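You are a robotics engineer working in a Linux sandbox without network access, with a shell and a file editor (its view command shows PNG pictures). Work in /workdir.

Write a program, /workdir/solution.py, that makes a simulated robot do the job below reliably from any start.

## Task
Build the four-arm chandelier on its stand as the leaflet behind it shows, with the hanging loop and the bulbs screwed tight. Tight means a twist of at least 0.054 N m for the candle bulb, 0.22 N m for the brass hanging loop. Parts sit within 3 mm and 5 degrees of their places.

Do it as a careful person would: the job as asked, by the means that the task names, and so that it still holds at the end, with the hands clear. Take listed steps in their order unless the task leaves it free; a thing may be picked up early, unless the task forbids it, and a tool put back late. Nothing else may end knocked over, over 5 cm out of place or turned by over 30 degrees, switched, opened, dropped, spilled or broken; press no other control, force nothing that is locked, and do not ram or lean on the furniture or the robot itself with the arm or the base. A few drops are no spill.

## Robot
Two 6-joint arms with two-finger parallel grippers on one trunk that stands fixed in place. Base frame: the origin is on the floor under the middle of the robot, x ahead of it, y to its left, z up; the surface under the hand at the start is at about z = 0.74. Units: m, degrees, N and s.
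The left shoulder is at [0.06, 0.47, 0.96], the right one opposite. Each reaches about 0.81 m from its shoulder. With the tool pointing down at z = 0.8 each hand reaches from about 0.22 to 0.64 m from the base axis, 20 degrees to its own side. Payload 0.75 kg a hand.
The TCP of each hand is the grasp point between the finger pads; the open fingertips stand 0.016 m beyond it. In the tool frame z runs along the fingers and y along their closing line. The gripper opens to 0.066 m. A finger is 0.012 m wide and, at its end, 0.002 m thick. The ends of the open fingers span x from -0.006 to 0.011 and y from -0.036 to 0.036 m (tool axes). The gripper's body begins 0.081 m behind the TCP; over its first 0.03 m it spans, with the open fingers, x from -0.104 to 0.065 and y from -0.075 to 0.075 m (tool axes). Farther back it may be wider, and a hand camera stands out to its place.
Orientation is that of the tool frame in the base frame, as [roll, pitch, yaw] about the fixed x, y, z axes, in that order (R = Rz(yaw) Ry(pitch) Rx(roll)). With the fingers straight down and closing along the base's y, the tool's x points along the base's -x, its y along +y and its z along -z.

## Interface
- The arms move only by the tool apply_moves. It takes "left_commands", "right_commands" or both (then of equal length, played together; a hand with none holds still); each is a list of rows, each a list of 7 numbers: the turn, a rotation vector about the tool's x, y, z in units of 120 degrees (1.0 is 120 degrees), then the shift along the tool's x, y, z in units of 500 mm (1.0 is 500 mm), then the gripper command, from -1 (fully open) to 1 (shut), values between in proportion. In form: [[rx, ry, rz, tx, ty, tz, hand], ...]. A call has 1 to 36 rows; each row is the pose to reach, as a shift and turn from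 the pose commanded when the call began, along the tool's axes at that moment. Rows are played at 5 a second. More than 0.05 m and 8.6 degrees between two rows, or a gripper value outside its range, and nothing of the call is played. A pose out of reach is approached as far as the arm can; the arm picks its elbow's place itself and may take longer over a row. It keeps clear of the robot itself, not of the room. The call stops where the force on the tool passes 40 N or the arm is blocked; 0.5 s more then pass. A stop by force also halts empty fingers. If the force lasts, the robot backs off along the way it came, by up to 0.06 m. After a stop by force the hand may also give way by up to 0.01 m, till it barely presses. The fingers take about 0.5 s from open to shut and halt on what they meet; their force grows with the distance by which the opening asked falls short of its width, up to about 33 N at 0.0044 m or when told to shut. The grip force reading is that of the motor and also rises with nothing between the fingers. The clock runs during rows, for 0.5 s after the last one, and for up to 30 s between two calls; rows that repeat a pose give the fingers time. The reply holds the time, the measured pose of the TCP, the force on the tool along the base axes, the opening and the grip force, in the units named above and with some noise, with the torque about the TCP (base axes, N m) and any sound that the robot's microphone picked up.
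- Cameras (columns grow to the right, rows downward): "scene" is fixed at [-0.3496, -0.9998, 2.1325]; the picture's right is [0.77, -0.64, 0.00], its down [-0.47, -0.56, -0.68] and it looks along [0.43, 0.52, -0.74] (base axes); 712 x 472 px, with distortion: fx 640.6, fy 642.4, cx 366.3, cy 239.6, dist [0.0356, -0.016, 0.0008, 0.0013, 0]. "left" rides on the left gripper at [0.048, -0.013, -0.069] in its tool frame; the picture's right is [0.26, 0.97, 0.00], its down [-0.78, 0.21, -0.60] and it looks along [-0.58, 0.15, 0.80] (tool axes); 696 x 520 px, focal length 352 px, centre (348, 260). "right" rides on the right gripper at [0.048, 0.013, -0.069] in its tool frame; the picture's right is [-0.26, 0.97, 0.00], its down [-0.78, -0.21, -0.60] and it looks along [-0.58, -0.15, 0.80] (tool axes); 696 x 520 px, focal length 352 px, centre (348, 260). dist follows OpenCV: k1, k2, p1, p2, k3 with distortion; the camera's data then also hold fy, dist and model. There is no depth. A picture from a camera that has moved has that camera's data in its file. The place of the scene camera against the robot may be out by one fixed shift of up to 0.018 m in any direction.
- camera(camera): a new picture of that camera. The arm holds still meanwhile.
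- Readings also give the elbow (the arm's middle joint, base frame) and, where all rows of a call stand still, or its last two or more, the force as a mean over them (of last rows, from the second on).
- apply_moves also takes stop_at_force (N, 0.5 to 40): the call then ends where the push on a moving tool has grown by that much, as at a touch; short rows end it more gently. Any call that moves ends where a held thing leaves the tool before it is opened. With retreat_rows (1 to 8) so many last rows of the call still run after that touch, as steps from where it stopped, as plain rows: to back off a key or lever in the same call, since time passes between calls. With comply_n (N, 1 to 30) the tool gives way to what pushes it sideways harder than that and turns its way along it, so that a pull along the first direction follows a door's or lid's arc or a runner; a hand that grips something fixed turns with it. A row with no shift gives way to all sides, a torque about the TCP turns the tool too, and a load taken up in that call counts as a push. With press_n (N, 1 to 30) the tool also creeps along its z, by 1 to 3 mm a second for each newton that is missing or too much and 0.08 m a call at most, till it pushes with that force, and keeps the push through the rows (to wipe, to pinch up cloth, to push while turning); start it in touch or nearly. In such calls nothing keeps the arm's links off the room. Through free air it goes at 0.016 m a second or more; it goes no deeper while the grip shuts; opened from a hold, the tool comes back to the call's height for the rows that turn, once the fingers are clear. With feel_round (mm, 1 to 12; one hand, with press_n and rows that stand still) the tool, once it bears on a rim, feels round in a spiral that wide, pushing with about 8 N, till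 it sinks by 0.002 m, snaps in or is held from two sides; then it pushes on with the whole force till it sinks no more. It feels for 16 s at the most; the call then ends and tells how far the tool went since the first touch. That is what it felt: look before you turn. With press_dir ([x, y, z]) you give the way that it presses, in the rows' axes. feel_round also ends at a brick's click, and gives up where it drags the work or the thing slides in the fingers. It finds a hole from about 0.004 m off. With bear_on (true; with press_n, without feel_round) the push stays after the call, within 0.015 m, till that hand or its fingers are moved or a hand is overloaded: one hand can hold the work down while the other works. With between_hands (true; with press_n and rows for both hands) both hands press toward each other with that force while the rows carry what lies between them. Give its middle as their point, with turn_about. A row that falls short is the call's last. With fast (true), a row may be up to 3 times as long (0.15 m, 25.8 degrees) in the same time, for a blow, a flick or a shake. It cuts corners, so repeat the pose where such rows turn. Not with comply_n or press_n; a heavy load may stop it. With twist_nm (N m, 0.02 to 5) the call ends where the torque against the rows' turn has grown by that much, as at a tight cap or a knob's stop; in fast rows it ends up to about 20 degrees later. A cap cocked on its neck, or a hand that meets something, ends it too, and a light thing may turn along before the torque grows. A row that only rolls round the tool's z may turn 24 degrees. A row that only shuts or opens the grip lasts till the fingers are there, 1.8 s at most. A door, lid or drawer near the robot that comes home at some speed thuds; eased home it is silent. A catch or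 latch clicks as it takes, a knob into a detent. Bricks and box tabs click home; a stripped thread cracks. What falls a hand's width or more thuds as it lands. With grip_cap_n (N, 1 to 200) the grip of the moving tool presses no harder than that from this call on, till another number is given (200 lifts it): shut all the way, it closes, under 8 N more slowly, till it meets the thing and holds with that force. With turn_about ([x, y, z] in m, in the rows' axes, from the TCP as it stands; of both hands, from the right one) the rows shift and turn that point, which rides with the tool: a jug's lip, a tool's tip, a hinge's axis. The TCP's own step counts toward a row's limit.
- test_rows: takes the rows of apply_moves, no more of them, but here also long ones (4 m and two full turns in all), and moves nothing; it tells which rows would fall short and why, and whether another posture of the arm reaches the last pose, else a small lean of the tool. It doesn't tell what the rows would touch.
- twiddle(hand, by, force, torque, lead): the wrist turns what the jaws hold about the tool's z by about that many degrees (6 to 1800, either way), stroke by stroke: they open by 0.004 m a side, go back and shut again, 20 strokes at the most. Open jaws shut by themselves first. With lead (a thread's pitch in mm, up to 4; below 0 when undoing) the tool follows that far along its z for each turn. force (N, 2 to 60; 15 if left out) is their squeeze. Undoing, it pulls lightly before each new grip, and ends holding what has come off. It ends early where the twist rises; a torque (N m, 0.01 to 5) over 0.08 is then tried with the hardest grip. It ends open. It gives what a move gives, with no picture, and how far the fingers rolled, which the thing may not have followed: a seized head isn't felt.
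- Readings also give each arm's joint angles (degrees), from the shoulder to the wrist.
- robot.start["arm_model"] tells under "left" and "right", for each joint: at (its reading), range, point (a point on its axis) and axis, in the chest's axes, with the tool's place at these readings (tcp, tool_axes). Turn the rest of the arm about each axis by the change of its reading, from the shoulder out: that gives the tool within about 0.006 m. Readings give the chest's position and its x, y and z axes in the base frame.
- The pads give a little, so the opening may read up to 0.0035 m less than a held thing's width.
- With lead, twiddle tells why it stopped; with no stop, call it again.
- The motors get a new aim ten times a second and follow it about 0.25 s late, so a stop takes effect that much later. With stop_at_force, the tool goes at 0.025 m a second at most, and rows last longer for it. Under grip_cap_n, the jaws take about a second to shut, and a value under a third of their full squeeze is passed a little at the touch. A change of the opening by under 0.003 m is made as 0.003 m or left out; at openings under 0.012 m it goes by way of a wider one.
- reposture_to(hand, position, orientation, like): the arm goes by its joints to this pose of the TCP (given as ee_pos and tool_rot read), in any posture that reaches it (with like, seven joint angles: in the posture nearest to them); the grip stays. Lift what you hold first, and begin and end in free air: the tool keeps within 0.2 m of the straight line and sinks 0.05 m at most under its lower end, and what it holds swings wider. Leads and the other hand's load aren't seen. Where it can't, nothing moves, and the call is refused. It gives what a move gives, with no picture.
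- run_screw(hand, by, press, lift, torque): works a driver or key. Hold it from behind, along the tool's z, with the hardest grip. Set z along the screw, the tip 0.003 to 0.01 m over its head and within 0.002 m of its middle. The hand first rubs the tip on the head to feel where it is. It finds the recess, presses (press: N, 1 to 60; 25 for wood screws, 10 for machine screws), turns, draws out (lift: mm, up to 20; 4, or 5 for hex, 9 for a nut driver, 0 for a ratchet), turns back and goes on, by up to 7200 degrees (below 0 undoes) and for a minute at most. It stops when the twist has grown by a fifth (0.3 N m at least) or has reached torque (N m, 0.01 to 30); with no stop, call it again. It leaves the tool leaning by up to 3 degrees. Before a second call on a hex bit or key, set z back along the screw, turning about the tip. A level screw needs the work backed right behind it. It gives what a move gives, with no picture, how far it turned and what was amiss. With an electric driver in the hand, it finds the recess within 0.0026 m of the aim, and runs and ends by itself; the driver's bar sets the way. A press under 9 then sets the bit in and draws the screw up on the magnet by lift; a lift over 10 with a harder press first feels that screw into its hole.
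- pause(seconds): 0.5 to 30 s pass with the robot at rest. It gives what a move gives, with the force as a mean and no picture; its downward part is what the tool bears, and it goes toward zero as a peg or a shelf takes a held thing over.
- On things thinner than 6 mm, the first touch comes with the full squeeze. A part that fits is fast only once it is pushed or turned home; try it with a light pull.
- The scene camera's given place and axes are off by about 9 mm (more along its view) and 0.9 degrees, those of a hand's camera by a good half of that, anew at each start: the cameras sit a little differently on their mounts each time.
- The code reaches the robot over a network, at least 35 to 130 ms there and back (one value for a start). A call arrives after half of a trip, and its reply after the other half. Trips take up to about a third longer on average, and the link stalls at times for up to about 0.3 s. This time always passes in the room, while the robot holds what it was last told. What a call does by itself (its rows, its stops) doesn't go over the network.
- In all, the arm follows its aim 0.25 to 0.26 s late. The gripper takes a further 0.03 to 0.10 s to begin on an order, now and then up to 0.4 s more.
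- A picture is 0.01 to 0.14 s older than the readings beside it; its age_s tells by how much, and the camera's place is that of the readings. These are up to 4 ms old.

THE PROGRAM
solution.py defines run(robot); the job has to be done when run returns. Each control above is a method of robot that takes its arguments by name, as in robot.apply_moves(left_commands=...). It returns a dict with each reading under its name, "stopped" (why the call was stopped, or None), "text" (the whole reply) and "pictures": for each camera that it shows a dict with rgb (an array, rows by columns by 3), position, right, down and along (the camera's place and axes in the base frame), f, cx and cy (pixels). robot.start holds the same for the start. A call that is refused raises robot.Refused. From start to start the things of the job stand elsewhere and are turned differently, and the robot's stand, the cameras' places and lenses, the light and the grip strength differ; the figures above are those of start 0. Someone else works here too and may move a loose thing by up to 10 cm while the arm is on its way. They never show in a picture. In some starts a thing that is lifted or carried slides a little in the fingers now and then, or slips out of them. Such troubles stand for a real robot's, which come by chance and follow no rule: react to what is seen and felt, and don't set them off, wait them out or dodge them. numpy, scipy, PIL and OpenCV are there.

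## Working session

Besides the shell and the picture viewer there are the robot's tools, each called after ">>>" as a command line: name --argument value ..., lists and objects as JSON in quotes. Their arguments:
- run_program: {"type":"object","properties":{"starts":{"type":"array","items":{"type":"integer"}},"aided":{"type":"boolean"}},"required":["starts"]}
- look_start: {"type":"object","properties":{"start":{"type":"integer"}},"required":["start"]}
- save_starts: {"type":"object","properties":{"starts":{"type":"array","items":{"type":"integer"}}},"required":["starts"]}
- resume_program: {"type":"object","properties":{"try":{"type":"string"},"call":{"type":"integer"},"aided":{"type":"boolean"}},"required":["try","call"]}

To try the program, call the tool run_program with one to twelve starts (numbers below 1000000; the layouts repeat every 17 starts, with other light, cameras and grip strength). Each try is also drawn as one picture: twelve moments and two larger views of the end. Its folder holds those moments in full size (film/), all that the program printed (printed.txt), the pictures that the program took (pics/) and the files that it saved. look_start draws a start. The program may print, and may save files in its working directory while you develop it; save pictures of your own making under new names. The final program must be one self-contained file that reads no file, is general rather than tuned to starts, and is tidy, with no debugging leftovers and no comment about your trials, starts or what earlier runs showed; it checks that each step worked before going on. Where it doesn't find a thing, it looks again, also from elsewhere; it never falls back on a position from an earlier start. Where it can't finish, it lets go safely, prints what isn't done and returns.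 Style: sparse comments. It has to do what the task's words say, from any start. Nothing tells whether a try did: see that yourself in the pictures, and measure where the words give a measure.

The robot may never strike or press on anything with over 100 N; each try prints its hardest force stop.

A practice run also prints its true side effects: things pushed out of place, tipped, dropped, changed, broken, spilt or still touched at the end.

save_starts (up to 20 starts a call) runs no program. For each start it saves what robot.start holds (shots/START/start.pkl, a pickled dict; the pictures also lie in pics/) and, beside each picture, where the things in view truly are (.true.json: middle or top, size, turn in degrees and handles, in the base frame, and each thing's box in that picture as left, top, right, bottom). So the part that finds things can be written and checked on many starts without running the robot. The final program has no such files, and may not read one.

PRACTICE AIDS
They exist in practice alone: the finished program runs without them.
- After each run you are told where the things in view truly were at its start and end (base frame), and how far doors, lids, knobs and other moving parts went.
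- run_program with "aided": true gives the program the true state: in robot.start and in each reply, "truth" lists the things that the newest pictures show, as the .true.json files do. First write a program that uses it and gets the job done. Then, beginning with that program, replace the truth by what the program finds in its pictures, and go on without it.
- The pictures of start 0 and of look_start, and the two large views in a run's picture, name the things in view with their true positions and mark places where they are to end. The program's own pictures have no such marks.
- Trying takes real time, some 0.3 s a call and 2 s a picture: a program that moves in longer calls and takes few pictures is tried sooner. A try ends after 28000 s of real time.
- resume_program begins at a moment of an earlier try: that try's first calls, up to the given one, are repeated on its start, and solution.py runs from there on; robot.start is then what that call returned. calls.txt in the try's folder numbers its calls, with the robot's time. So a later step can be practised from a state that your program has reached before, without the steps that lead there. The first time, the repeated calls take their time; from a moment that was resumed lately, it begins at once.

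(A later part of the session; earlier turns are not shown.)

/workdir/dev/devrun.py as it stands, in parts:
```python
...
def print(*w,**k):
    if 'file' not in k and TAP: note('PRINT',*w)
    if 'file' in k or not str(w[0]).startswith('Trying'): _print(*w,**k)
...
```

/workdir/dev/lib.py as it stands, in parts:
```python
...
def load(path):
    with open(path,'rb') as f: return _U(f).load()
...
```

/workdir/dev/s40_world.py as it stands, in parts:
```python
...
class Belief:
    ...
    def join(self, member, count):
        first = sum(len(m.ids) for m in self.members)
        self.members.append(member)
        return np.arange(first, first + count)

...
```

>>> run_program --starts '[210,213,216,204,308,309,310,311,313,317,320,321]' --aided true

```text
start 210: the program ran to its end; ended at 1437 s after 797 calls; force stops 0; side effects: none; picture: runs/035_start210/film.png
truly, at the start (base frame, m): brass chandelier body middle [0.483, -0.081, 0.848], turned 76.0 degrees; curved brass arm middle [0.331, 0.207, 0.793], turned -90.0 degrees; brass drip pan middle [0.299, -0.271, 0.759], turned -121.0 degrees; ivory candle sleeve middle [0.344, -0.538, 0.754], turned -1.0 degrees; curved brass arm middle [0.406, 0.207, 0.793], turned -90.0 degrees; brass drip pan middle [0.326, -0.09, 0.759], turned -112.0 degrees; ivory candle sleeve middle [0.36, -0.384, 0.772], turned -164.0 degrees; curved brass arm middle [0.481, 0.207, 0.793], turned -90.0 degrees; brass drip pan middle [0.441, -0.297, 0.759], turned 119.0 degrees; ivory candle sleeve middle [0.531, -0.518, 0.76], turned 18.0 degrees; curved brass arm middle [0.554, 0.207, 0.793], turned -90.0 degrees; brass drip pan middle [0.568, -0.236, 0.759], turned -80.0 degrees; ivory candle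 sleeve middle [0.542, -0.337, 0.772], turned -84.0 degrees; brass clamping plate middle [0.276, -0.174, 0.755], turned 82.0 degrees; teal baluster middle [0.343, 0.011, 0.778], turned -79.0 degrees; amber bead middle [0.48, 0.08, 0.767], turned -90.0 degrees
truly, at the end (base frame, m): brass chandelier body middle [0.366, -0.15, 0.848], turned 57.0 degrees; curved brass arm middle [0.352, -0.074, 0.855], turned 100.0 degrees; brass drip pan middle [0.389, -0.267, 0.86], turned -178.0 degrees; ivory candle sleeve middle [0.344, -0.033, 0.877], turned 31.0 degrees; curved brass arm middle [0.442, -0.135, 0.855], turned 11.0 degrees; brass drip pan middle [0.249, -0.173, 0.86], turned 63.0 degrees; ivory candle sleeve middle [0.389, -0.267, 0.876], turned -165.0 degrees; curved brass arm middle [0.381, -0.226, 0.855], turned -79.0 degrees; brass drip pan middle [0.345, -0.033, 0.86], turned -132.0 degrees; ivory candle sleeve middle [0.249, -0.174, 0.876], turned -139.0 degrees; curved brass arm middle [0.29, -0.165, 0.855], turned -169.0 degrees; brass drip pan middle [0.484, -0.127, 0.86], turned -80.0 degrees; ivory candle sleeve middle [0.483, -0.128, 0.876], turned -68.0 degrees; brass clamping plate middle [0.366, -0.15, 0.846], turned 118.0 degrees; teal baluster middle [0.367, -0.15, 0.878], turned -63.0 degrees; amber bead middle [0.366, -0.151, 0.919], turned -83.0 degrees
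The chandelier is built.

start 213: the program ran to its end; ended at 1986 s after 1109 calls; force stops 0; side effects: none; picture: runs/035_start213/film.png
truly, at the start (base frame, m): brass chandelier body middle [0.594, -0.047, 0.848], turned -89.0 degrees; curved brass arm middle [0.426, 0.263, 0.793], turned -89.0 degrees; brass drip pan middle [0.417, -0.171, 0.759], turned 146.0 degrees; ivory candle sleeve middle [0.635, -0.333, 0.772], turned 36.0 degrees; curved brass arm middle [0.51, 0.241, 0.793], turned 115.0 degrees; brass drip pan middle [0.439, -0.255, 0.759], turned 74.0 degrees; ivory candle sleeve middle [0.439, -0.454, 0.76], turned 86.0 degrees; curved brass arm middle [0.576, 0.264, 0.793], turned -89.0 degrees; brass drip pan middle [0.581, -0.232, 0.759], turned -89.0 degrees; ivory candle sleeve middle [0.648, -0.451, 0.76], turned -174.0 degrees; curved brass arm middle [0.65, 0.265, 0.793], turned -89.0 degrees; brass drip pan middle [0.672, -0.179, 0.759], turned -98.0 degrees; ivory candle sleeve middle [0.544, -0.478, 0.753], turned -177.0 degrees; brass clamping plate middle [0.376, 0.067, 0.756], turned 99.0 degrees; teal baluster middle [0.4, -0.029, 0.778], turned 22.0 degrees; amber bead middle [0.596, 0.12, 0.767], turned -176.0 degrees
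truly, at the end (base frame, m): brass chandelier body middle [0.427, -0.218, 0.848], turned -143.0 degrees; curved brass arm middle [0.414, -0.295, 0.855], turned -100.0 degrees; brass drip pan middle [0.309, -0.2, 0.86], turned 81.0 degrees; ivory candle sleeve middle [0.544, -0.238, 0.876], turned 28.0 degrees; curved brass arm middle [0.503, -0.231, 0.855], turned -10.0 degrees; brass drip pan middle [0.546, -0.238, 0.86], turned 87.0 degrees; ivory candle sleeve middle [0.308, -0.199, 0.876], turned -81.0 degrees; curved brass arm middle [0.35, -0.206, 0.855], turned 171.0 degrees; brass drip pan middle [0.407, -0.336, 0.86], turned -118.0 degrees; ivory candle sleeve middle [0.407, -0.336, 0.877], turned 84.0 degrees; curved brass arm middle [0.439, -0.142, 0.855], turned 81.0 degrees; brass drip pan middle [0.445, -0.101, 0.86], turned -13.0 degrees; ivory candle sleeve middle [0.446, -0.1, 0.876], turned -58.0 degrees; brass clamping plate middle [0.426, -0.218, 0.846], turned 100.0 degrees; teal baluster middle [0.426, -0.219, 0.878], turned 15.0 degrees; amber bead middle [0.426, -0.219, 0.919], turned -115.0 degrees
The chandelier is built.

start 216: the program ran to its end; ended at 1474 s after 810 calls; force stops 1, the hardest at 40 N; side effects: none; picture: runs/035_start216/film.png
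truly, at the start (base frame, m): brass chandelier body middle [0.491, -0.073, 0.848], turned 156.0 degrees; curved brass arm middle [0.325, 0.26, 0.793], turned -90.0 degrees; brass drip pan middle [0.313, -0.261, 0.759], turned -177.0 degrees; ivory candle sleeve middle [0.418, -0.484, 0.754], turned -6.0 degrees; curved brass arm middle [0.4, 0.259, 0.793], turned -90.0 degrees; brass drip pan middle [0.349, 0.045, 0.759], turned 0.0 degrees; ivory candle sleeve middle [0.328, -0.456, 0.76], turned 73.0 degrees; curved brass arm middle [0.475, 0.259, 0.793], turned -90.0 degrees; brass drip pan middle [0.296, -0.147, 0.759], turned -78.0 degrees; ivory candle sleeve middle [0.373, -0.296, 0.772], turned -76.0 degrees; curved brass arm middle [0.549, 0.259, 0.793], turned -90.0 degrees; brass drip pan middle [0.576, -0.246, 0.759], turned 165.0 degrees; ivory candle sleeve middle [0.502, -0.467, 0.753], turned -180.0 degrees; brass clamping plate middle [0.324, 0.133, 0.758], turned -90.0 degrees; teal baluster middle [0.399, 0.132, 0.778], turned -90.0 degrees; amber bead middle [0.289, -0.023, 0.767], turned 164.0 degrees
truly, at the end (base frame, m): brass chandelier body middle [0.367, -0.178, 0.848], turned 169.0 degrees; curved brass arm middle [0.41, -0.242, 0.855], turned -57.0 degrees; brass drip pan middle [0.267, -0.242, 0.86], turned 44.0 degrees; ivory candle sleeve middle [0.434, -0.278, 0.877], turned -105.0 degrees; curved brass arm middle [0.432, -0.135, 0.855], turned 33.0 degrees; brass drip pan middle [0.434, -0.278, 0.86], turned -53.0 degrees; ivory candle sleeve middle [0.467, -0.111, 0.877], turned -139.0 degrees; curved brass arm middle [0.325, -0.113, 0.855], turned 123.0 degrees; brass drip pan middle [0.302, -0.078, 0.86], turned 42.0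 degrees; ivory candle sleeve middle [0.267, -0.243, 0.877], turned -11.0 degrees; curved brass arm middle [0.303, -0.22, 0.855], turned -147.0 degrees; brass drip pan middle [0.467, -0.111, 0.86], turned -175.0 degrees; ivory candle sleeve middle [0.302, -0.078, 0.877], turned -153.0 degrees; brass clamping plate middle [0.367, -0.177, 0.846], turned -139.0 degrees; teal baluster middle [0.367, -0.178, 0.878], turned -55.0 degrees; amber bead middle [0.368, -0.178, 0.919], turned -174.0 degrees
The chandelier is built.

start 204: the program ran to its end; ended at 1422 s after 811 calls; force stops 0; side effects: none; picture: runs/035_start204/film.png
truly, at the start (base frame, m): brass chandelier body middle [0.365, -0.016, 0.848], turned -28.0 degrees; curved brass arm middle [0.331, 0.257, 0.793], turned -90.0 degrees; brass drip pan middle [0.3, -0.258, 0.759], turned -111.0 degrees; ivory candle sleeve middle [0.447, -0.297, 0.772], turned -80.0 degrees; curved brass arm middle [0.406, 0.257, 0.793], turned -90.0 degrees; brass drip pan middle [0.405, -0.24, 0.759], turned -90.0 degrees; ivory candle sleeve middle [0.589, -0.323, 0.772], turned -104.0 degrees; curved brass arm middle [0.481, 0.257, 0.793], turned -90.0 degrees; brass drip pan middle [0.48, -0.24, 0.759], turned -90.0 degrees; ivory candle sleeve middle [0.43, -0.47, 0.76], turned -177.0 degrees; curved brass arm middle [0.554, 0.257, 0.793], turned -90.0 degrees; brass drip pan middle [0.556, -0.024, 0.759], turned 109.0 degrees; ivory candle sleeve middle [0.583, -0.466, 0.76], turned -61.0 degrees; brass clamping plate middle [0.33, 0.13, 0.758], turned -90.0 degrees; teal baluster middle [0.405, 0.13, 0.778], turned -90.0 degrees; amber bead middle [0.441, -0.172, 0.767], turned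 -51.0 degrees
truly, at the end (base frame, m): brass chandelier body middle [0.352, -0.14, 0.848], turned -29.0 degrees; curved brass arm middle [0.332, -0.065, 0.855], turned 105.0 degrees; brass drip pan middle [0.322, -0.023, 0.86], turned -11.0 degrees; ivory candle sleeve middle [0.468, -0.108, 0.877], turned 92.0 degrees; curved brass arm middle [0.427, -0.12, 0.855], turned 15.0 degrees; brass drip pan middle [0.384, -0.255, 0.86], turned -163.0 degrees; ivory candle sleeve middle [0.383, -0.255, 0.877], turned 179.0 degrees; curved brass arm middle [0.372, -0.214, 0.855], turned -75.0 degrees; brass drip pan middle [0.467, -0.108, 0.86], turned -81.0 degrees; ivory candle sleeve middle [0.237, -0.171, 0.877], turned 40.0 degrees; curved brass arm middle [0.277, -0.16, 0.855], turned -165.0 degrees; brass drip pan middle [0.236, -0.17, 0.86], turned 25.0 degrees; ivory candle sleeve middle [0.322, -0.024, 0.877], turned 104.0 degrees; brass clamping plate middle [0.351, -0.139, 0.846], turned 10.0 degrees; teal baluster middle [0.352, -0.14, 0.878], turned 143.0 degrees; amber bead middle [0.352, -0.14, 0.919], turned -45.0 degrees
The chandelier is built.

start 308: the program ran to its end; ended at 1571 s after 873 calls; force stops 0; side effects: none; picture: runs/035_start308/film.png
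truly, at the start (base frame, m): brass chandelier body middle [0.586, -0.065, 0.848], turned -142.0 degrees; curved brass arm middle [0.431, 0.257, 0.793], turned -90.0 degrees; brass drip pan middle [0.391, -0.165, 0.759], turned -151.0 degrees; ivory candle sleeve middle [0.632, -0.342, 0.772], turned 95.0 degrees; curved brass arm middle [0.506, 0.257, 0.793], turned -90.0 degrees; brass drip pan middle [0.394, -0.474, 0.747], turned -56.0 degrees; ivory candle sleeve middle [0.684, -0.476, 0.753], turned -175.0 degrees; curved brass arm middle [0.581, 0.257, 0.793], turned -90.0 degrees; brass drip pan middle [0.58, -0.24, 0.759], turned -90.0 degrees; ivory candle sleeve middle [0.684, -0.321, 0.772], turned -59.0 degrees; curved brass arm middle [0.654, 0.257, 0.793], turned -90.0 degrees; brass drip pan middle [0.677, -0.254, 0.759], turned 2.0 degrees; ivory candle sleeve middle [0.598, -0.476, 0.753], turned 0.0 degrees; brass clamping plate middle [0.407, 0.105, 0.758], turned 112.0 degrees; teal baluster middle [0.505, 0.13, 0.778], turned -90.0 degrees; amber bead middle [0.594, 0.107, 0.767], turned -68.0 degrees
truly, at the end (base frame, m): brass chandelier body middle [0.431, -0.224, 0.848], turned -148.0 degrees; curved brass arm middle [0.506, -0.242, 0.855], turned -14.0 degrees; brass drip pan middle [0.548, -0.252, 0.86], turned -172.0 degrees; ivory candle sleeve middle [0.459, -0.107, 0.876], turned 174.0 degrees; curved brass arm middle [0.448, -0.149, 0.855], turned 77.0 degrees; brass drip pan middle [0.459, -0.107, 0.86], turned 39.0 degrees; ivory candle sleeve middle [0.402, -0.34, 0.877], turned -84.0 degrees; curved brass arm middle [0.356, -0.207, 0.855], turned 167.0 degrees; brass drip pan middle [0.314, -0.198, 0.86], turned 77.0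 degrees; ivory candle sleeve middle [0.548, -0.252, 0.876], turned -59.0 degrees; curved brass arm middle [0.413, -0.299, 0.855], turned -104.0 degrees; brass drip pan middle [0.403, -0.34, 0.86], turned -91.0 degrees; ivory candle sleeve middle [0.314, -0.198, 0.876], turned 76.0 degrees; brass clamping plate middle [0.432, -0.224, 0.846], turned 154.0 degrees; teal baluster middle [0.432, -0.224, 0.878], turned -101.0 degrees; amber bead middle [0.432, -0.225, 0.919], turned -81.0 degrees
The chandelier is built.

start 309: the program ran to its end; ended at 1486 s after 863 calls; force stops 0; side effects: none; picture: runs/035_start309/film.png
truly, at the start (base frame, m): brass chandelier body middle [0.495, -0.055, 0.848], turned -90.0 degrees; curved brass arm middle [0.331, 0.257, 0.793], turned -90.0 degrees; brass drip pan middle [0.32, 0.028, 0.759], turned -25.0 degrees; ivory candle sleeve middle [0.356, -0.327, 0.772], turned -151.0 degrees; curved brass arm middle [0.406, 0.257, 0.793], turned -90.0 degrees; brass drip pan middle [0.461, -0.475, 0.747], turned -136.0 degrees; ivory candle sleeve middle [0.463, -0.298, 0.772], turned 97.0 degrees; curved brass arm middle [0.481, 0.257, 0.793], turned -90.0 degrees; brass drip pan middle [0.441, -0.185, 0.759], turned 50.0 degrees; ivory candle sleeve middle [0.304, -0.32, 0.772], turned -130.0 degrees; curved brass arm middle [0.552, 0.259, 0.793], turned -66.0 degrees; brass drip pan middle [0.581, -0.221, 0.759], turned 44.0 degrees; ivory candle sleeve middle [0.665, -0.386, 0.754], turned -130.0 degrees; brass clamping plate middle [0.33, 0.13, 0.758], turned -90.0 degrees; teal baluster middle [0.352, -0.139, 0.778], turned 147.0 degrees; amber bead middle [0.49, 0.076, 0.767], turned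 -48.0 degrees
truly, at the end (base frame, m): brass chandelier body middle [0.355, -0.159, 0.848], turned -93.0 degrees; curved brass arm middle [0.304, -0.101, 0.855], turned 131.0 degrees; brass drip pan middle [0.435, -0.249, 0.86], turned -75.0 degrees; ivory candle sleeve middle [0.433, -0.249, 0.877], turned 152.0 degrees; curved brass arm middle [0.413, -0.108, 0.855], turned 41.0 degrees; brass drip pan middle [0.276, -0.068, 0.86], turned 69.0 degrees; ivory candle sleeve middle [0.276, -0.07, 0.877], turned -103.0 degrees; curved brass arm middle [0.406, -0.217, 0.855], turned -49.0 degrees; brass drip pan middle [0.263, -0.238, 0.86], turned 63.0 degrees; ivory candle sleeve middle [0.446, -0.08, 0.877], turned 14.0 degrees; curved brass arm middle [0.297, -0.21, 0.855], turned -139.0 degrees; brass drip pan middle [0.446, -0.08, 0.86], turned 86.0 degrees; ivory candle sleeve middle [0.263, -0.238, 0.877], turned -130.0 degrees; brass clamping plate middle [0.355, -0.16, 0.846], turned 172.0 degrees; teal baluster middle [0.355, -0.16, 0.878], turned -151.0 degrees; amber bead middle [0.356, -0.16, 0.919], turned -141.0 degrees
The chandelier is built.

start 310: the program ran to its end; ended at 1505 s after 864 calls; force stops 0; side effects: none; picture: runs/035_start310/film.png
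truly, at the start (base frame, m): brass chandelier body middle [0.495, -0.055, 0.848], turned -90.0 degrees; curved brass arm middle [0.331, 0.257, 0.793], turned -90.0 degrees; brass drip pan middle [0.303, -0.236, 0.759], turned -149.0 degrees; ivory candle sleeve middle [0.291, -0.475, 0.753], turned 167.0 degrees; curved brass arm middle [0.406, 0.257, 0.793], turned -90.0 degrees; brass drip pan middle [0.317, 0.005, 0.759], turned -33.0 degrees; ivory candle sleeve middle [0.593, -0.322, 0.772], turned -100.0 degrees; curved brass arm middle [0.481, 0.257, 0.793], turned -90.0 degrees; brass drip pan middle [0.277, -0.145, 0.756], turned 59.0 degrees; ivory candle sleeve middle [0.456, -0.313, 0.772], turned -107.0 degrees; curved brass arm middle [0.554, 0.257, 0.793], turned -90.0 degrees; brass drip pan middle [0.594, -0.243, 0.759], turned 51.0 degrees; ivory candle sleeve middle [0.506, -0.462, 0.76], turned -15.0 degrees; brass clamping plate middle [0.288, 0.089, 0.758], turned -105.0 degrees; teal baluster middle [0.48, 0.13, 0.778], turned 147.0 degrees; amber bead middle [0.343, -0.071, 0.767], turned -111.0 degrees
truly, at the end (base frame, m): brass chandelier body middle [0.362, -0.164, 0.848], turned -115.0 degrees; curved brass arm middle [0.435, -0.139, 0.855], turned 19.0 degrees; brass drip pan middle [0.323, -0.05, 0.86], turned -34.0 degrees; ivory candle sleeve middle [0.322, -0.05, 0.876], turned 9.0 degrees; curved brass arm middle [0.388, -0.237, 0.855], turned -71.0 degrees; brass drip pan middle [0.475, -0.124, 0.86], turned -11.0 degrees; ivory candle sleeve middle [0.402, -0.277, 0.876], turned -94.0 degrees; curved brass arm middle [0.29, -0.191, 0.855], turned -160.0 degrees; brass drip pan middle [0.25, -0.205, 0.86], turned -63.0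 degrees; ivory candle sleeve middle [0.475, -0.125, 0.876], turned 28.0 degrees; curved brass arm middle [0.337, -0.091, 0.855], turned 109.0 degrees; brass drip pan middle [0.402, -0.277, 0.86], turned 66.0 degrees; ivory candle sleeve middle [0.25, -0.205, 0.876], turned -165.0 degrees; brass clamping plate middle [0.362, -0.165, 0.846], turned -89.0 degrees; teal baluster middle [0.363, -0.165, 0.878], turned 46.0 degrees; amber bead middle [0.362, -0.164, 0.919], turned -109.0 degrees
The chandelier is built.

start 311: the program ran to its end; ended at 1497 s after 852 calls; force stops 0; side effects: none; picture: runs/035_start311/film.png
truly, at the start (base frame, m): brass chandelier body middle [0.488, -0.07, 0.848], turned 161.0 degrees; curved brass arm middle [0.318, 0.249, 0.793], turned 113.0 degrees; brass drip pan middle [0.287, -0.476, 0.747], turned 152.0 degrees; ivory candle sleeve middle [0.342, -0.299, 0.772], turned -142.0 degrees; curved brass arm middle [0.406, 0.257, 0.793], turned -90.0 degrees; brass drip pan middle [0.405, -0.24, 0.759], turned -90.0 degrees; ivory candle sleeve middle [0.405, -0.32, 0.772], turned -90.0 degrees; curved brass arm middle [0.481, 0.257, 0.793], turned -90.0 degrees; brass drip pan middle [0.48, -0.24, 0.759], turned -90.0 degrees; ivory candle sleeve middle [0.506, -0.46, 0.76], turned 47.0 degrees; curved brass arm middle [0.554, 0.257, 0.793], turned -90.0 degrees; brass drip pan middle [0.576, -0.238, 0.759], turned 50.0 degrees; ivory candle sleeve middle [0.637, -0.336, 0.753], turned 90.0 degrees; brass clamping plate middle [0.347, -0.051, 0.758], turned 170.0 degrees; teal baluster middle [0.332, -0.13, 0.778], turned -88.0 degrees; amber bead middle [0.346, 0.058, 0.767], turned -103.0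 degrees
truly, at the end (base frame, m): brass chandelier body middle [0.356, -0.161, 0.848], turned -153.0 degrees; curved brass arm middle [0.429, -0.186, 0.855], turned -19.0 degrees; brass drip pan middle [0.395, -0.047, 0.86], turned -19.0 degrees; ivory candle sleeve middle [0.242, -0.123, 0.876], turned 31.0 degrees; curved brass arm middle [0.381, -0.088, 0.855], turned 71.0 degrees; brass drip pan middle [0.47, -0.201, 0.86], turned -35.0 degrees; ivory candle sleeve middle [0.317, -0.274, 0.876], turned 168.0 degrees; curved brass arm middle [0.331, -0.235, 0.855], turned -109.0 degrees; brass drip pan middle [0.318, -0.274, 0.86], turned 61.0 degrees; ivory candle sleeve middle [0.395, -0.047, 0.876], turned 109.0 degrees; curved brass arm middle [0.282, -0.137, 0.855], turned 162.0 degrees; brass drip pan middle [0.242, -0.124, 0.86], turned -133.0 degrees; ivory candle sleeve middle [0.47, -0.201, 0.876], turned -155.0 degrees; brass clamping plate middle [0.356, -0.161, 0.846], turned 142.0 degrees; teal baluster middle [0.356, -0.161, 0.878], turned -95.0 degrees; candle bulb middle [0.317, -0.276, 0.927], turned 70.0 degrees
The chandelier is built.

start 313: the program ran to its end; ended at 1733 s after 1015 calls; force stops 0; side effects: none; picture: runs/035_start313/film.png
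truly, at the start (base frame, m): brass chandelier body middle [0.495, -0.055, 0.848], turned -90.0 degrees; curved brass arm middle [0.293, 0.232, 0.789], turned 62.0 degrees; brass drip pan middle [0.323, -0.215, 0.759], turned -84.0 degrees; ivory candle sleeve middle [0.634, -0.342, 0.753], turned -91.0 degrees; curved brass arm middle [0.421, 0.258, 0.793], turned -109.0 degrees; brass drip pan middle [0.442, -0.239, 0.759], turned -36.0 degrees; ivory candle sleeve middle [0.547, -0.47, 0.753], turned 0.0 degrees; curved brass arm middle [0.481, 0.257, 0.793], turned -90.0 degrees; brass drip pan middle [0.362, -0.049, 0.759], turned 120.0 degrees; ivory candle sleeve middle [0.44, -0.476, 0.753], turned -179.0 degrees; curved brass arm middle [0.554, 0.257, 0.793], turned -90.0 degrees; brass drip pan middle [0.573, -0.174, 0.759], turned -96.0 degrees; ivory candle sleeve middle [0.48, -0.32, 0.772], turned 39.0 degrees; brass clamping plate middle [0.278, 0.042, 0.755], turned 172.0 degrees; teal baluster middle [0.377, 0.135, 0.778], turned -88.0 degrees; amber bead middle [0.289, -0.108, 0.767], turned 63.0 degrees
truly, at the end (base frame, m): brass chandelier body middle [0.358, -0.157, 0.848], turned -101.0 degrees; curved brass arm middle [0.316, -0.092, 0.855], turned 123.0 degrees; brass drip pan middle [0.423, -0.257, 0.86], turned -47.0 degrees; ivory candle sleeve middle [0.293, -0.057, 0.877], turned -70.0 degrees; curved brass arm middle [0.423, -0.115, 0.855], turned 33.0 degrees; brass drip pan middle [0.257, -0.222, 0.86], turned -9.0 degrees; ivory candle sleeve middle [0.458, -0.092, 0.877], turned 21.0 degrees; curved brass arm middle [0.293, -0.199, 0.855], turned -147.0 degrees; brass drip pan middle [0.293, -0.057, 0.86], turned -108.0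 degrees; ivory candle sleeve middle [0.423, -0.257, 0.877], turned -37.0 degrees; curved brass arm middle [0.4, -0.222, 0.855], turned -57.0 degrees; brass drip pan middle [0.459, -0.092, 0.86], turned -61.0 degrees; ivory candle sleeve middle [0.258, -0.222, 0.877], turned -14.0 degrees; brass clamping plate middle [0.358, -0.158, 0.846], turned -18.0 degrees; teal baluster middle [0.358, -0.157, 0.878], turned -52.0 degrees; amber bead middle [0.358, -0.157, 0.919], turned -169.0 degrees
The chandelier is built.

start 317: the program ran to its end; ended at 1409 s after 834 calls; force stops 0; side effects: none; picture: runs/035_start317/film.png
truly, at the start (base frame, m): brass chandelier body middle [0.543, -0.11, 0.848], turned -90.0 degrees; curved brass arm middle [0.38, 0.203, 0.793], turned -90.0 degrees; brass drip pan middle [0.343, -0.265, 0.759], turned 106.0 degrees; ivory candle sleeve middle [0.572, -0.497, 0.772], turned 88.0 degrees; curved brass arm middle [0.455, 0.203, 0.793], turned -90.0 degrees; brass drip pan middle [0.459, -0.267, 0.759], turned -105.0 degrees; ivory candle sleeve middle [0.39, -0.532, 0.753], turned 180.0 degrees; curved brass arm middle [0.53, 0.202, 0.793], turned -90.0 degrees; brass drip pan middle [0.365, -0.143, 0.759], turned 70.0 degrees; ivory candle sleeve middle [0.505, -0.382, 0.772], turned -173.0 degrees; curved brass arm middle [0.603, 0.202, 0.793], turned -90.0 degrees; brass drip pan middle [0.636, -0.243, 0.759], turned 48.0 degrees; ivory candle sleeve middle [0.477, -0.544, 0.753], turned -2.0 degrees; brass clamping plate middle [0.378, 0.076, 0.758], turned -90.0 degrees; teal baluster middle [0.344, -0.037, 0.778], turned -156.0 degrees; amber bead middle [0.41, -0.048, 0.767], turned -81.0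 degrees
truly, at the end (base frame, m): brass chandelier body middle [0.417, -0.207, 0.848], turned -45.0 degrees; curved brass arm middle [0.495, -0.207, 0.855], turned -1.0 degrees; brass drip pan middle [0.539, -0.207, 0.86], turned 105.0 degrees; ivory candle sleeve middle [0.538, -0.208, 0.877], turned 88.0 degrees; curved brass arm middle [0.34, -0.207, 0.855], turned 180.0 degrees; brass drip pan middle [0.417, -0.327, 0.86], turned -109.0 degrees; ivory candle sleeve middle [0.416, -0.326, 0.877], turned 4.0 degrees; curved brass arm middle [0.417, -0.284, 0.855], turned -91.0 degrees; brass drip pan middle [0.419, -0.086, 0.86], turned 163.0 degrees; ivory candle sleeve middle [0.298, -0.207, 0.877], turned 9.0 degrees; curved brass arm middle [0.418, -0.129, 0.855], turned 89.0 degrees; brass drip pan middle [0.298, -0.207, 0.86], turned -128.0 degrees; ivory candle sleeve middle [0.419, -0.087, 0.876], turned 20.0 degrees; brass clamping plate middle [0.418, -0.206, 0.846], turned -88.0 degrees; teal baluster middle [0.418, -0.207, 0.878], turned -166.0 degrees; amber bead middle [0.418, -0.207, 0.919], turned -81.0 degrees
The chandelier is built.

start 320: the program ran to its end; ended at 1573 s after 904 calls; force stops 0; side effects: none; picture: runs/035_start320/film.png
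truly, at the start (base frame, m): brass chandelier body middle [0.495, -0.055, 0.848], turned -90.0 degrees; curved brass arm middle [0.331, 0.257, 0.793], turned -90.0 degrees; brass drip pan middle [0.286, -0.128, 0.759], turned 54.0 degrees; ivory candle sleeve middle [0.636, -0.373, 0.753], turned 88.0 degrees; curved brass arm middle [0.406, 0.257, 0.793], turned -90.0 degrees; brass drip pan middle [0.494, -0.489, 0.747], turned 92.0 degrees; ivory candle sleeve middle [0.404, -0.464, 0.76], turned 62.0 degrees; curved brass arm middle [0.481, 0.257, 0.793], turned -90.0 degrees; brass drip pan middle [0.385, -0.179, 0.759], turned -171.0 degrees; ivory candle sleeve middle [0.304, -0.496, 0.753], turned -176.0 degrees; curved brass arm middle [0.554, 0.257, 0.793], turned -90.0 degrees; brass drip pan middle [0.601, -0.193, 0.759], turned 8.0 degrees; ivory candle sleeve middle [0.288, -0.292, 0.772], turned 150.0 degrees; brass clamping plate middle [0.279, 0.084, 0.756], turned -171.0 degrees; teal baluster middle [0.366, 0.078, 0.778], turned -129.0 degrees; amber bead middle [0.496, 0.064, 0.767], turned -33.0 degrees
truly, at the end (base frame, m): brass chandelier body middle [0.355, -0.178, 0.848], turned -111.0 degrees; curved brass arm middle [0.426, -0.146, 0.855], turned 24.0 degrees; brass drip pan middle [0.246, -0.224, 0.86], turned 39.0 degrees; ivory candle sleeve middle [0.245, -0.225, 0.877], turned 140.0 degrees; curved brass arm middle [0.284, -0.208, 0.855], turned -157.0 degrees; brass drip pan middle [0.403, -0.288, 0.86], turned 36.0 degrees; ivory candle sleeve middle [0.309, -0.068, 0.876], turned 177.0 degrees; curved brass arm middle [0.325, -0.107, 0.855], turned 113.0 degrees; brass drip pan middle [0.465, -0.128, 0.86], turned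 -144.0 degrees; ivory candle sleeve middle [0.402, -0.288, 0.876], turned 14.0 degrees; curved brass arm middle [0.386, -0.249, 0.855], turned -67.0 degrees; brass drip pan middle [0.309, -0.067, 0.86], turned 136.0 degrees; ivory candle sleeve middle [0.466, -0.13, 0.876], turned -179.0 degrees; brass clamping plate middle [0.355, -0.177, 0.846], turned 179.0 degrees; teal baluster middle [0.356, -0.178, 0.878], turned -103.0 degrees; amber bead middle [0.355, -0.177, 0.919], turned -104.0 degrees
The chandelier is built.

start 321: the program ran to its end; ended at 1614 s after 893 calls; force stops 0; side effects: none; picture: runs/035_start321/film.png
truly, at the start (base frame, m): brass chandelier body middle [0.499, -0.022, 0.848], turned 2.0 degrees; curved brass arm middle [0.301, 0.24, 0.789], turned 48.0 degrees; brass drip pan middle [0.336, -0.124, 0.759], turned 29.0 degrees; ivory candle sleeve middle [0.507, -0.466, 0.76], turned 83.0 degrees; curved brass arm middle [0.406, 0.257, 0.793], turned -90.0 degrees; brass drip pan middle [0.405, -0.24, 0.759], turned -90.0 degrees; ivory candle sleeve middle [0.412, -0.437, 0.772], turned -170.0 degrees; curved brass arm middle [0.481, 0.257, 0.793], turned -90.0 degrees; brass drip pan middle [0.48, -0.24, 0.759], turned -90.0 degrees; ivory candle sleeve middle [0.287, -0.312, 0.772], turned 22.0 degrees; curved brass arm middle [0.554, 0.257, 0.793], turned -90.0 degrees; brass drip pan middle [0.563, -0.188, 0.759], turned -56.0 degrees; ivory candle sleeve middle [0.563, -0.437, 0.772], turned -159.0 degrees; brass clamping plate middle [0.339, 0.089, 0.758], turned -54.0 degrees; teal baluster middle [0.317, -0.043, 0.778], turned 109.0 degrees; amber bead middle [0.48, 0.13, 0.767], turned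 -90.0 degrees
truly, at the end (base frame, m): brass chandelier body middle [0.359, -0.147, 0.848], turned -38.0 degrees; curved brass arm middle [0.436, -0.138, 0.855], turned 6.0 degrees; ivory candle sleeve middle [0.348, -0.028, 0.877], turned -167.0 degrees; curved brass arm middle [0.283, -0.155, 0.855], turned -174.0 degrees; brass drip pan middle [0.348, -0.028, 0.86], turned 11.0 degrees; ivory candle sleeve middle [0.479, -0.134, 0.877], turned -168.0 degrees; curved brass arm middle [0.351, -0.07, 0.855], turned 96.0 degrees; brass drip pan middle [0.241, -0.159, 0.86], turned 99.0 degrees; ivory candle sleeve middle [0.241, -0.159, 0.877], turned -96.0 degrees; curved brass arm middle [0.368, -0.223, 0.855], turned -84.0 degrees; brass drip pan middle [0.479, -0.133, 0.86], turned -52.0 degrees; ivory candle sleeve middle [0.372, -0.266, 0.877], turned 113.0 degrees; brass clamping plate middle [0.36, -0.146, 0.846], turned 63.0 degrees; teal baluster middle [0.36, -0.147, 0.878], turned 116.0 degrees; amber bead middle [0.359, -0.147, 0.919], turned 169.0 degrees; candle bulb middle [0.24, -0.16, 0.928], turned 52.0 degrees
The chandelier is built.
```

```bash
cd /workdir && cat tmp/conv.py tmp/ev.py | head -60; python tmp/conv.py 035; python tmp/ev.py 035 210 213 216 204 308 309 310 311 313 317 320 321 2>&1 | head -150
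```

```text
import pickle,glob,sys,os
for f in glob.glob(f'/workdir/runs/{sys.argv[1]}_*/log.pks'):
    L=[]
    with open(f,'rb') as h:
        try:
            while 1: L.append(pickle.load(h))
        except Exception: pass
    pickle.dump(L,open(f[:-1]+'l','wb'))
import sys,re
run=sys.argv[1]
for s in sys.argv[2:]:
    print('==',s);out=[];last=None
    for l in open(f'runs/{run}_start{s}/log.txt'):
        m=re.match(r'\[\s*(\d+) #(\d+)\] (.*)',l)
        if not m: continue
        n,t=m.group(2),m.group(3)
        if t.startswith('CHECKPOINT'):
            k=t[11:].replace('mount ','')
            if k!=last: out.append(f'{n}:{k}');last=k
        elif t.startswith('PRINT'): out.append(f'{n}!'+t[6:].replace('Trying again: ','').replace('the ','').rstrip('.')[:34])
        elif t.startswith('STOP') and 'twist' not in t: out.append(f'{n}#STOP')
        elif t.startswith('SOUND'): out.append(f'{n}#'+t[6:26])
        elif t.startswith('set down'): out.append(f'{n}#setdown')
        elif t.startswith('MISSING') and not (out and out[-1].startswith(n+'?')): out.append(f'{n}?'+t[8:])
    print(' | '.join(out))
== 210
28:body | 77:room | 77:arm 0 | 114!arm does not go on | 138:arm 1 | 179:arm 2 | 222:arm 3 | 271:plate 0 | 291:baluster 0 | 311:bead 0 | 339:loop 0 | 420:pan 0 | 443:pan 1 | 445!pan is not where it was | 463:pan 2 | 489:pan 3 | 521:sleeve 0 | 541:sleeve 1 | 564:sleeve 2 | 588:sleeve 3 | 609:bulb 0 | 653:bulb 1 | 703:bulb 2 | 747:bulb 3 | 795:end | 797!The chandelier is built
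== 213
71:body | 120:room | 153:arm 0 | 238:room | 238:arm 1 | 308:room | 327:arm 2 | 393:arm 3 | 405#setdown | 409!arm swings in fingers | 462:plate 0 | 464!what was taken for a plate is some | 471?pan | 499:baluster 0 | 524:bead 0 | 543!bead is not where it was | 549?pan | 568:loop 0 | 663:pan 0 | 674#STOP | 675!way is blocked | 678!pan slipped out of fingers | 684?pan | 690?pan | 722:pan 1 | 747:pan 2 | 771:pan 3 | 796:sleeve 0 | 816:sleeve 1 | 840:sleeve 2 | 866:sleeve 3 | 893:bulb 0 | 934:bulb 1 | 990:bulb 2 | 1049:bulb 3 | 1107:end | 1109!The chandelier is built
== 216
28?pan | 54?pan | 54:body | 84:room | 97#STOP | 114:arm 0 | 168:room | 168:arm 1 | 211:arm 2 | 251:arm 3 | 290:plate 0 | 314:baluster 0 | 341:bead 0 | 359:loop 0 | 454:pan 0 | 473:pan 1 | 496:pan 2 | 522:pan 3 | 545:sleeve 0 | 575:sleeve 1 | 593:sleeve 2 | 613:sleeve 3 | 636:bulb 0 | 679:bulb 1 | 726:bulb 2 | 769:bulb 3 | 808:end | 810!The chandelier is built
== 204
28:body | 77:room | 91:arm 0 | 116:arm 1 | 183:arm 2 | 224:arm 3 | 268:plate 0 | 292:baluster 0 | 312:bead 0 | 338:loop 0 | 430:pan 0 | 455:pan 1 | 483:pan 2 | 508:pan 3 | 533:sleeve 0 | 555:sleeve 1 | 581:sleeve 2 | 601:sleeve 3 | 622:bulb 0 | 680:bulb 1 | 719:bulb 2 | 762:bulb 3 | 809:end | 811!The chandelier is built
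== 308
28:body | 67:room | 97:arm 0 | 141:arm 1 | 182:arm 2 | 218:arm 3 | 280:plate 0 | 304:baluster 0 | 345:bead 0 | 348!bead is not where it was | 396:loop 0 | 477:pan 0 | 503:pan 1 | 528:pan 2 | 548:pan 3 | 573:sleeve 0 | 597:sleeve 1 | 623:sleeve 2 | 648:sleeve 3 | 674:bulb 0 | 717:bulb 1 | 769:bulb 2 | 821:bulb 3 | 871:end | 873!The chandelier is built
== 309
55:body | 107:room | 107:arm 0 | 174:room | 174:arm 1 | 223:arm 2 | 257:arm 3 | 309:plate 0 | 334:baluster 0 | 362:bead 0 | 386:loop 0 | 475:pan 0 | 505:pan 1 | 534:pan 2 | 553:pan 3 | 580:sleeve 0 | 602:sleeve 1 | 622:sleeve 2 | 643:sleeve 3 | 666:bulb 0 | 718:bulb 1 | 765:bulb 2 | 811:bulb 3 | 861:end | 863!The chandelier is built
== 310
28?pan | 54?pan | 54:body | 56!bead is not where it was | 110:room | 112!pan has moved | 132:arm 0 | 174:arm 1 | 221:arm 2 | 266:arm 3 | 310:plate 0 | 335:baluster 0 | 361:bead 0 | 381:loop 0 | 481:pan 0 | 500:pan 1 | 527:pan 2 | 547:pan 3 | 568:sleeve 0 | 599:sleeve 1 | 623:sleeve 2 | 647:sleeve 3 | 670:bulb 0 | 719:bulb 1 | 767:bulb 2 | 816:bulb 3 | 862:end | 864!The chandelier is built
== 311
55:body | 117:room | 131:arm 0 | 183:room | 183:arm 1 | 221:arm 2 | 264:arm 3 | 324:plate 0 | 348:baluster 0 | 368:bead 0 | 389:loop 0 | 474:pan 0 | 503:pan 1 | 522:pan 2 | 547:pan 3 | 569:sleeve 0 | 589:sleeve 1 | 615:sleeve 2 | 636:sleeve 3 | 668:bulb 0 | 714:bulb 1 | 763:bulb 2 | 808:bulb 3 | 850:end | 852!The chandelier is built
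== 313
50!arm has slid in fingers | 97:body | 162:room | 162:arm 0 | 214:room | 229:arm 1 | 265:arm 2 | 324:arm 3 | 390:plate 0 | 413:baluster 0 | 439:bead 0 | 469:loop 0 | 571:pan 0 | 594:pan 1 | 618:pan 2 | 643:pan 3 | 668:sleeve 0 | 692:sleeve 1 | 716:sleeve 2 | 747:sleeve 3 | 785:bulb 0 | 832:bulb 1 | 880:bulb 2 | 931:bulb 3 | 934!bulb has moved | 1013:end | 1015!The chandelier is built
== 317
28:body | 93:room | 93:arm 0 | 136:arm 1 | 178:arm 2 | 217:arm 3 | 261:plate 0 | 284:baluster 0 | 314:bead 0 | 333:loop 0 | 425:pan 0 | 448:pan 1 | 475:pan 2 | 500:pan 3 | 524:sleeve 0 | 542:sleeve 1 | 567:sleeve 2 | 591:sleeve 3 | 616:bulb 0 | 667:bulb 1 | 730:bulb 2 | 781:bulb 3 | 832:end | 834!The chandelier is built
== 320
28:body | 77:room | 77:arm 0 | 120:arm 1 | 130#setdown | 134!arm swings in fingers | 176:arm 2 | 217:arm 3 | 256!no arm can be picked up | 295:plate 0 | 319:baluster 0 | 346:bead 0 | 383:loop 0 | 476:pan 0 | 502:pan 1 | 520:pan 2 | 544:pan 3 | 568:sleeve 0 | 596:sleeve 1 | 615:sleeve 2 | 633:sleeve 3 | 694#setdown | 698!no sleeve can be picked up | 725:bulb 0 | 767:bulb 1 | 812:bulb 2 | 858:bulb 3 | 902:end | 904!The chandelier is built
== 321
77!arm is not where it was put | 102:body | 165:room | 165:arm 0 | 221:room | 221:arm 1 | 263:arm 2 | 302:arm 3 | 349:plate 0 | 373:baluster 0 | 398:bead 0 | 417:loop 0 | 517:pan 0 | 543:pan 1 | 568:pan 2 | 589:pan 3 | 614:sleeve 0 | 638:sleeve 1 | 662:sleeve 2 | 682:sleeve 3 | 706:bulb 0 | 748:bulb 1 | 786:bulb 2 | 832:bulb 3 | 891:end | 893!The chandelier is built
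```

View /workdir/runs/035_start311/film.png

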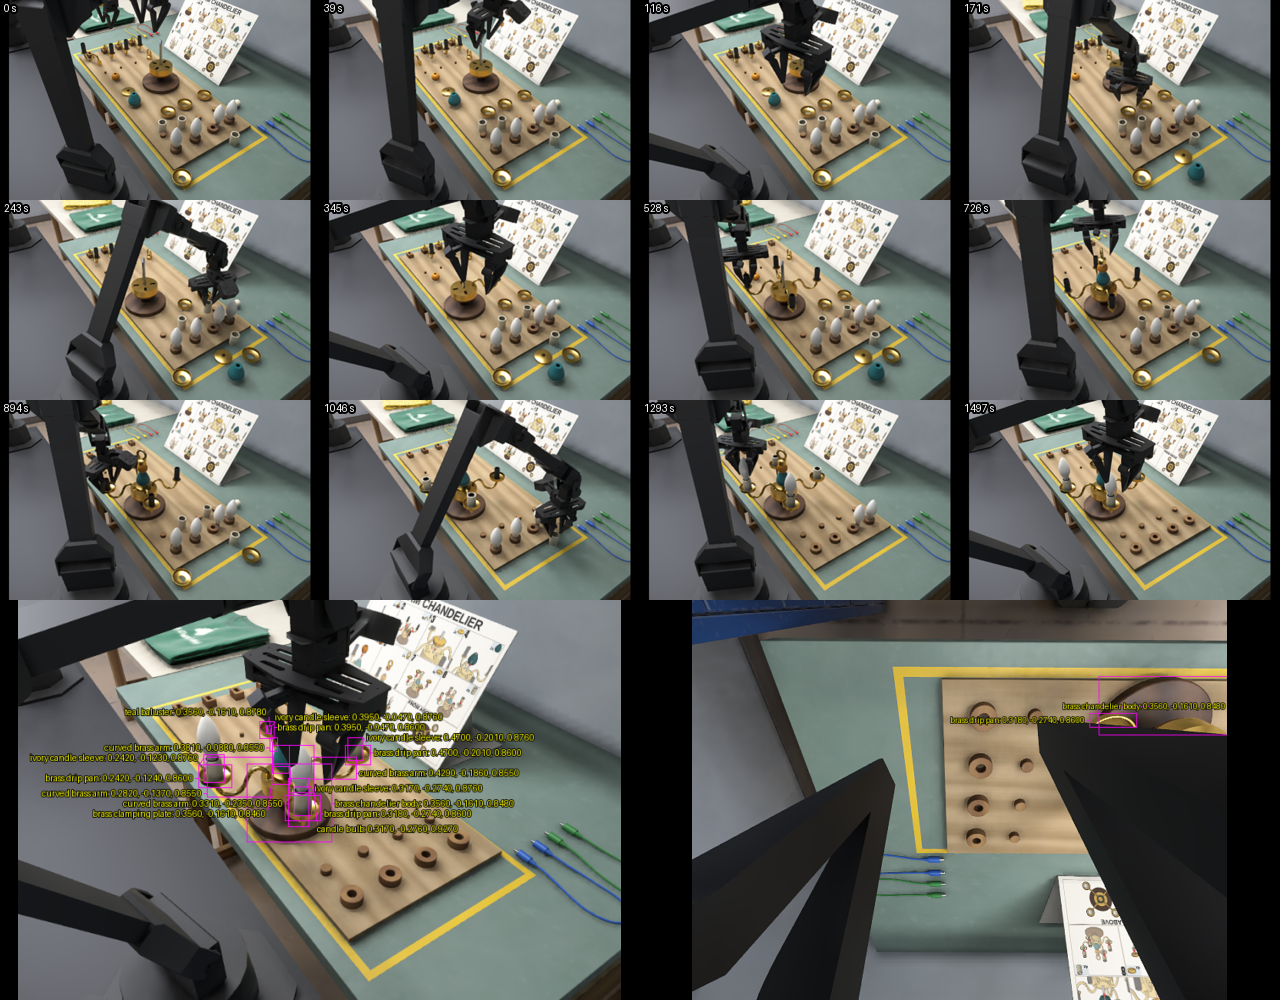

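```bash
cd /workdir && cat > tmp/chk.py <<'E'
import pickle,sys,numpy as np,re
run=sys.argv[1]
for s in sys.argv[2:]:
    L=pickle.load(open(f'runs/{run}_start{s}/log.pkl','rb'))
    out=[]
    for n,name,kw,q in L:
        if q.get('stopped') and 'twist' in str(q['stopped'])+q['text'][:200] or name=='twiddle':
            out.append(f"{n}:{name[:2]}{kw.get('twist_nm',kw.get('torque'))}")
    # last truth of each kind
    last={}
    for n,name,kw,q in L:
        T=q.get('truth') or []
        for t in T:
            if 'bulb' in t['name'] or 'loop' in t['name']:
                m=t.get('middle',t.get('top'))
                last[(t['name'][:8],round(m[0]/0.03),round(m[1]/0.03))]=(n,m[2])
    print(s,' '.join(out));print('   ',[(k[0],v[0],v[1]) for k,v in last.items() if v[1]>0.9 and v[1]<0.935])
E
python tmp/chk.py 035 210 213 216 204 308 309 310 311 313 317 320 321; grep -n -i "tight\|screw" runs/035_start311/log.txt | head -30
```

```text
Traceback (most recent call last):
  File "/workdir/tmp/chk.py", line 16, in <module>
    last[(t['name'][:8],round(m[0]/0.03),round(m[1]/0.03))]=(n,m[2])
                                                               ~^^^
TypeError: 'NoneType' object is not subscriptable
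```

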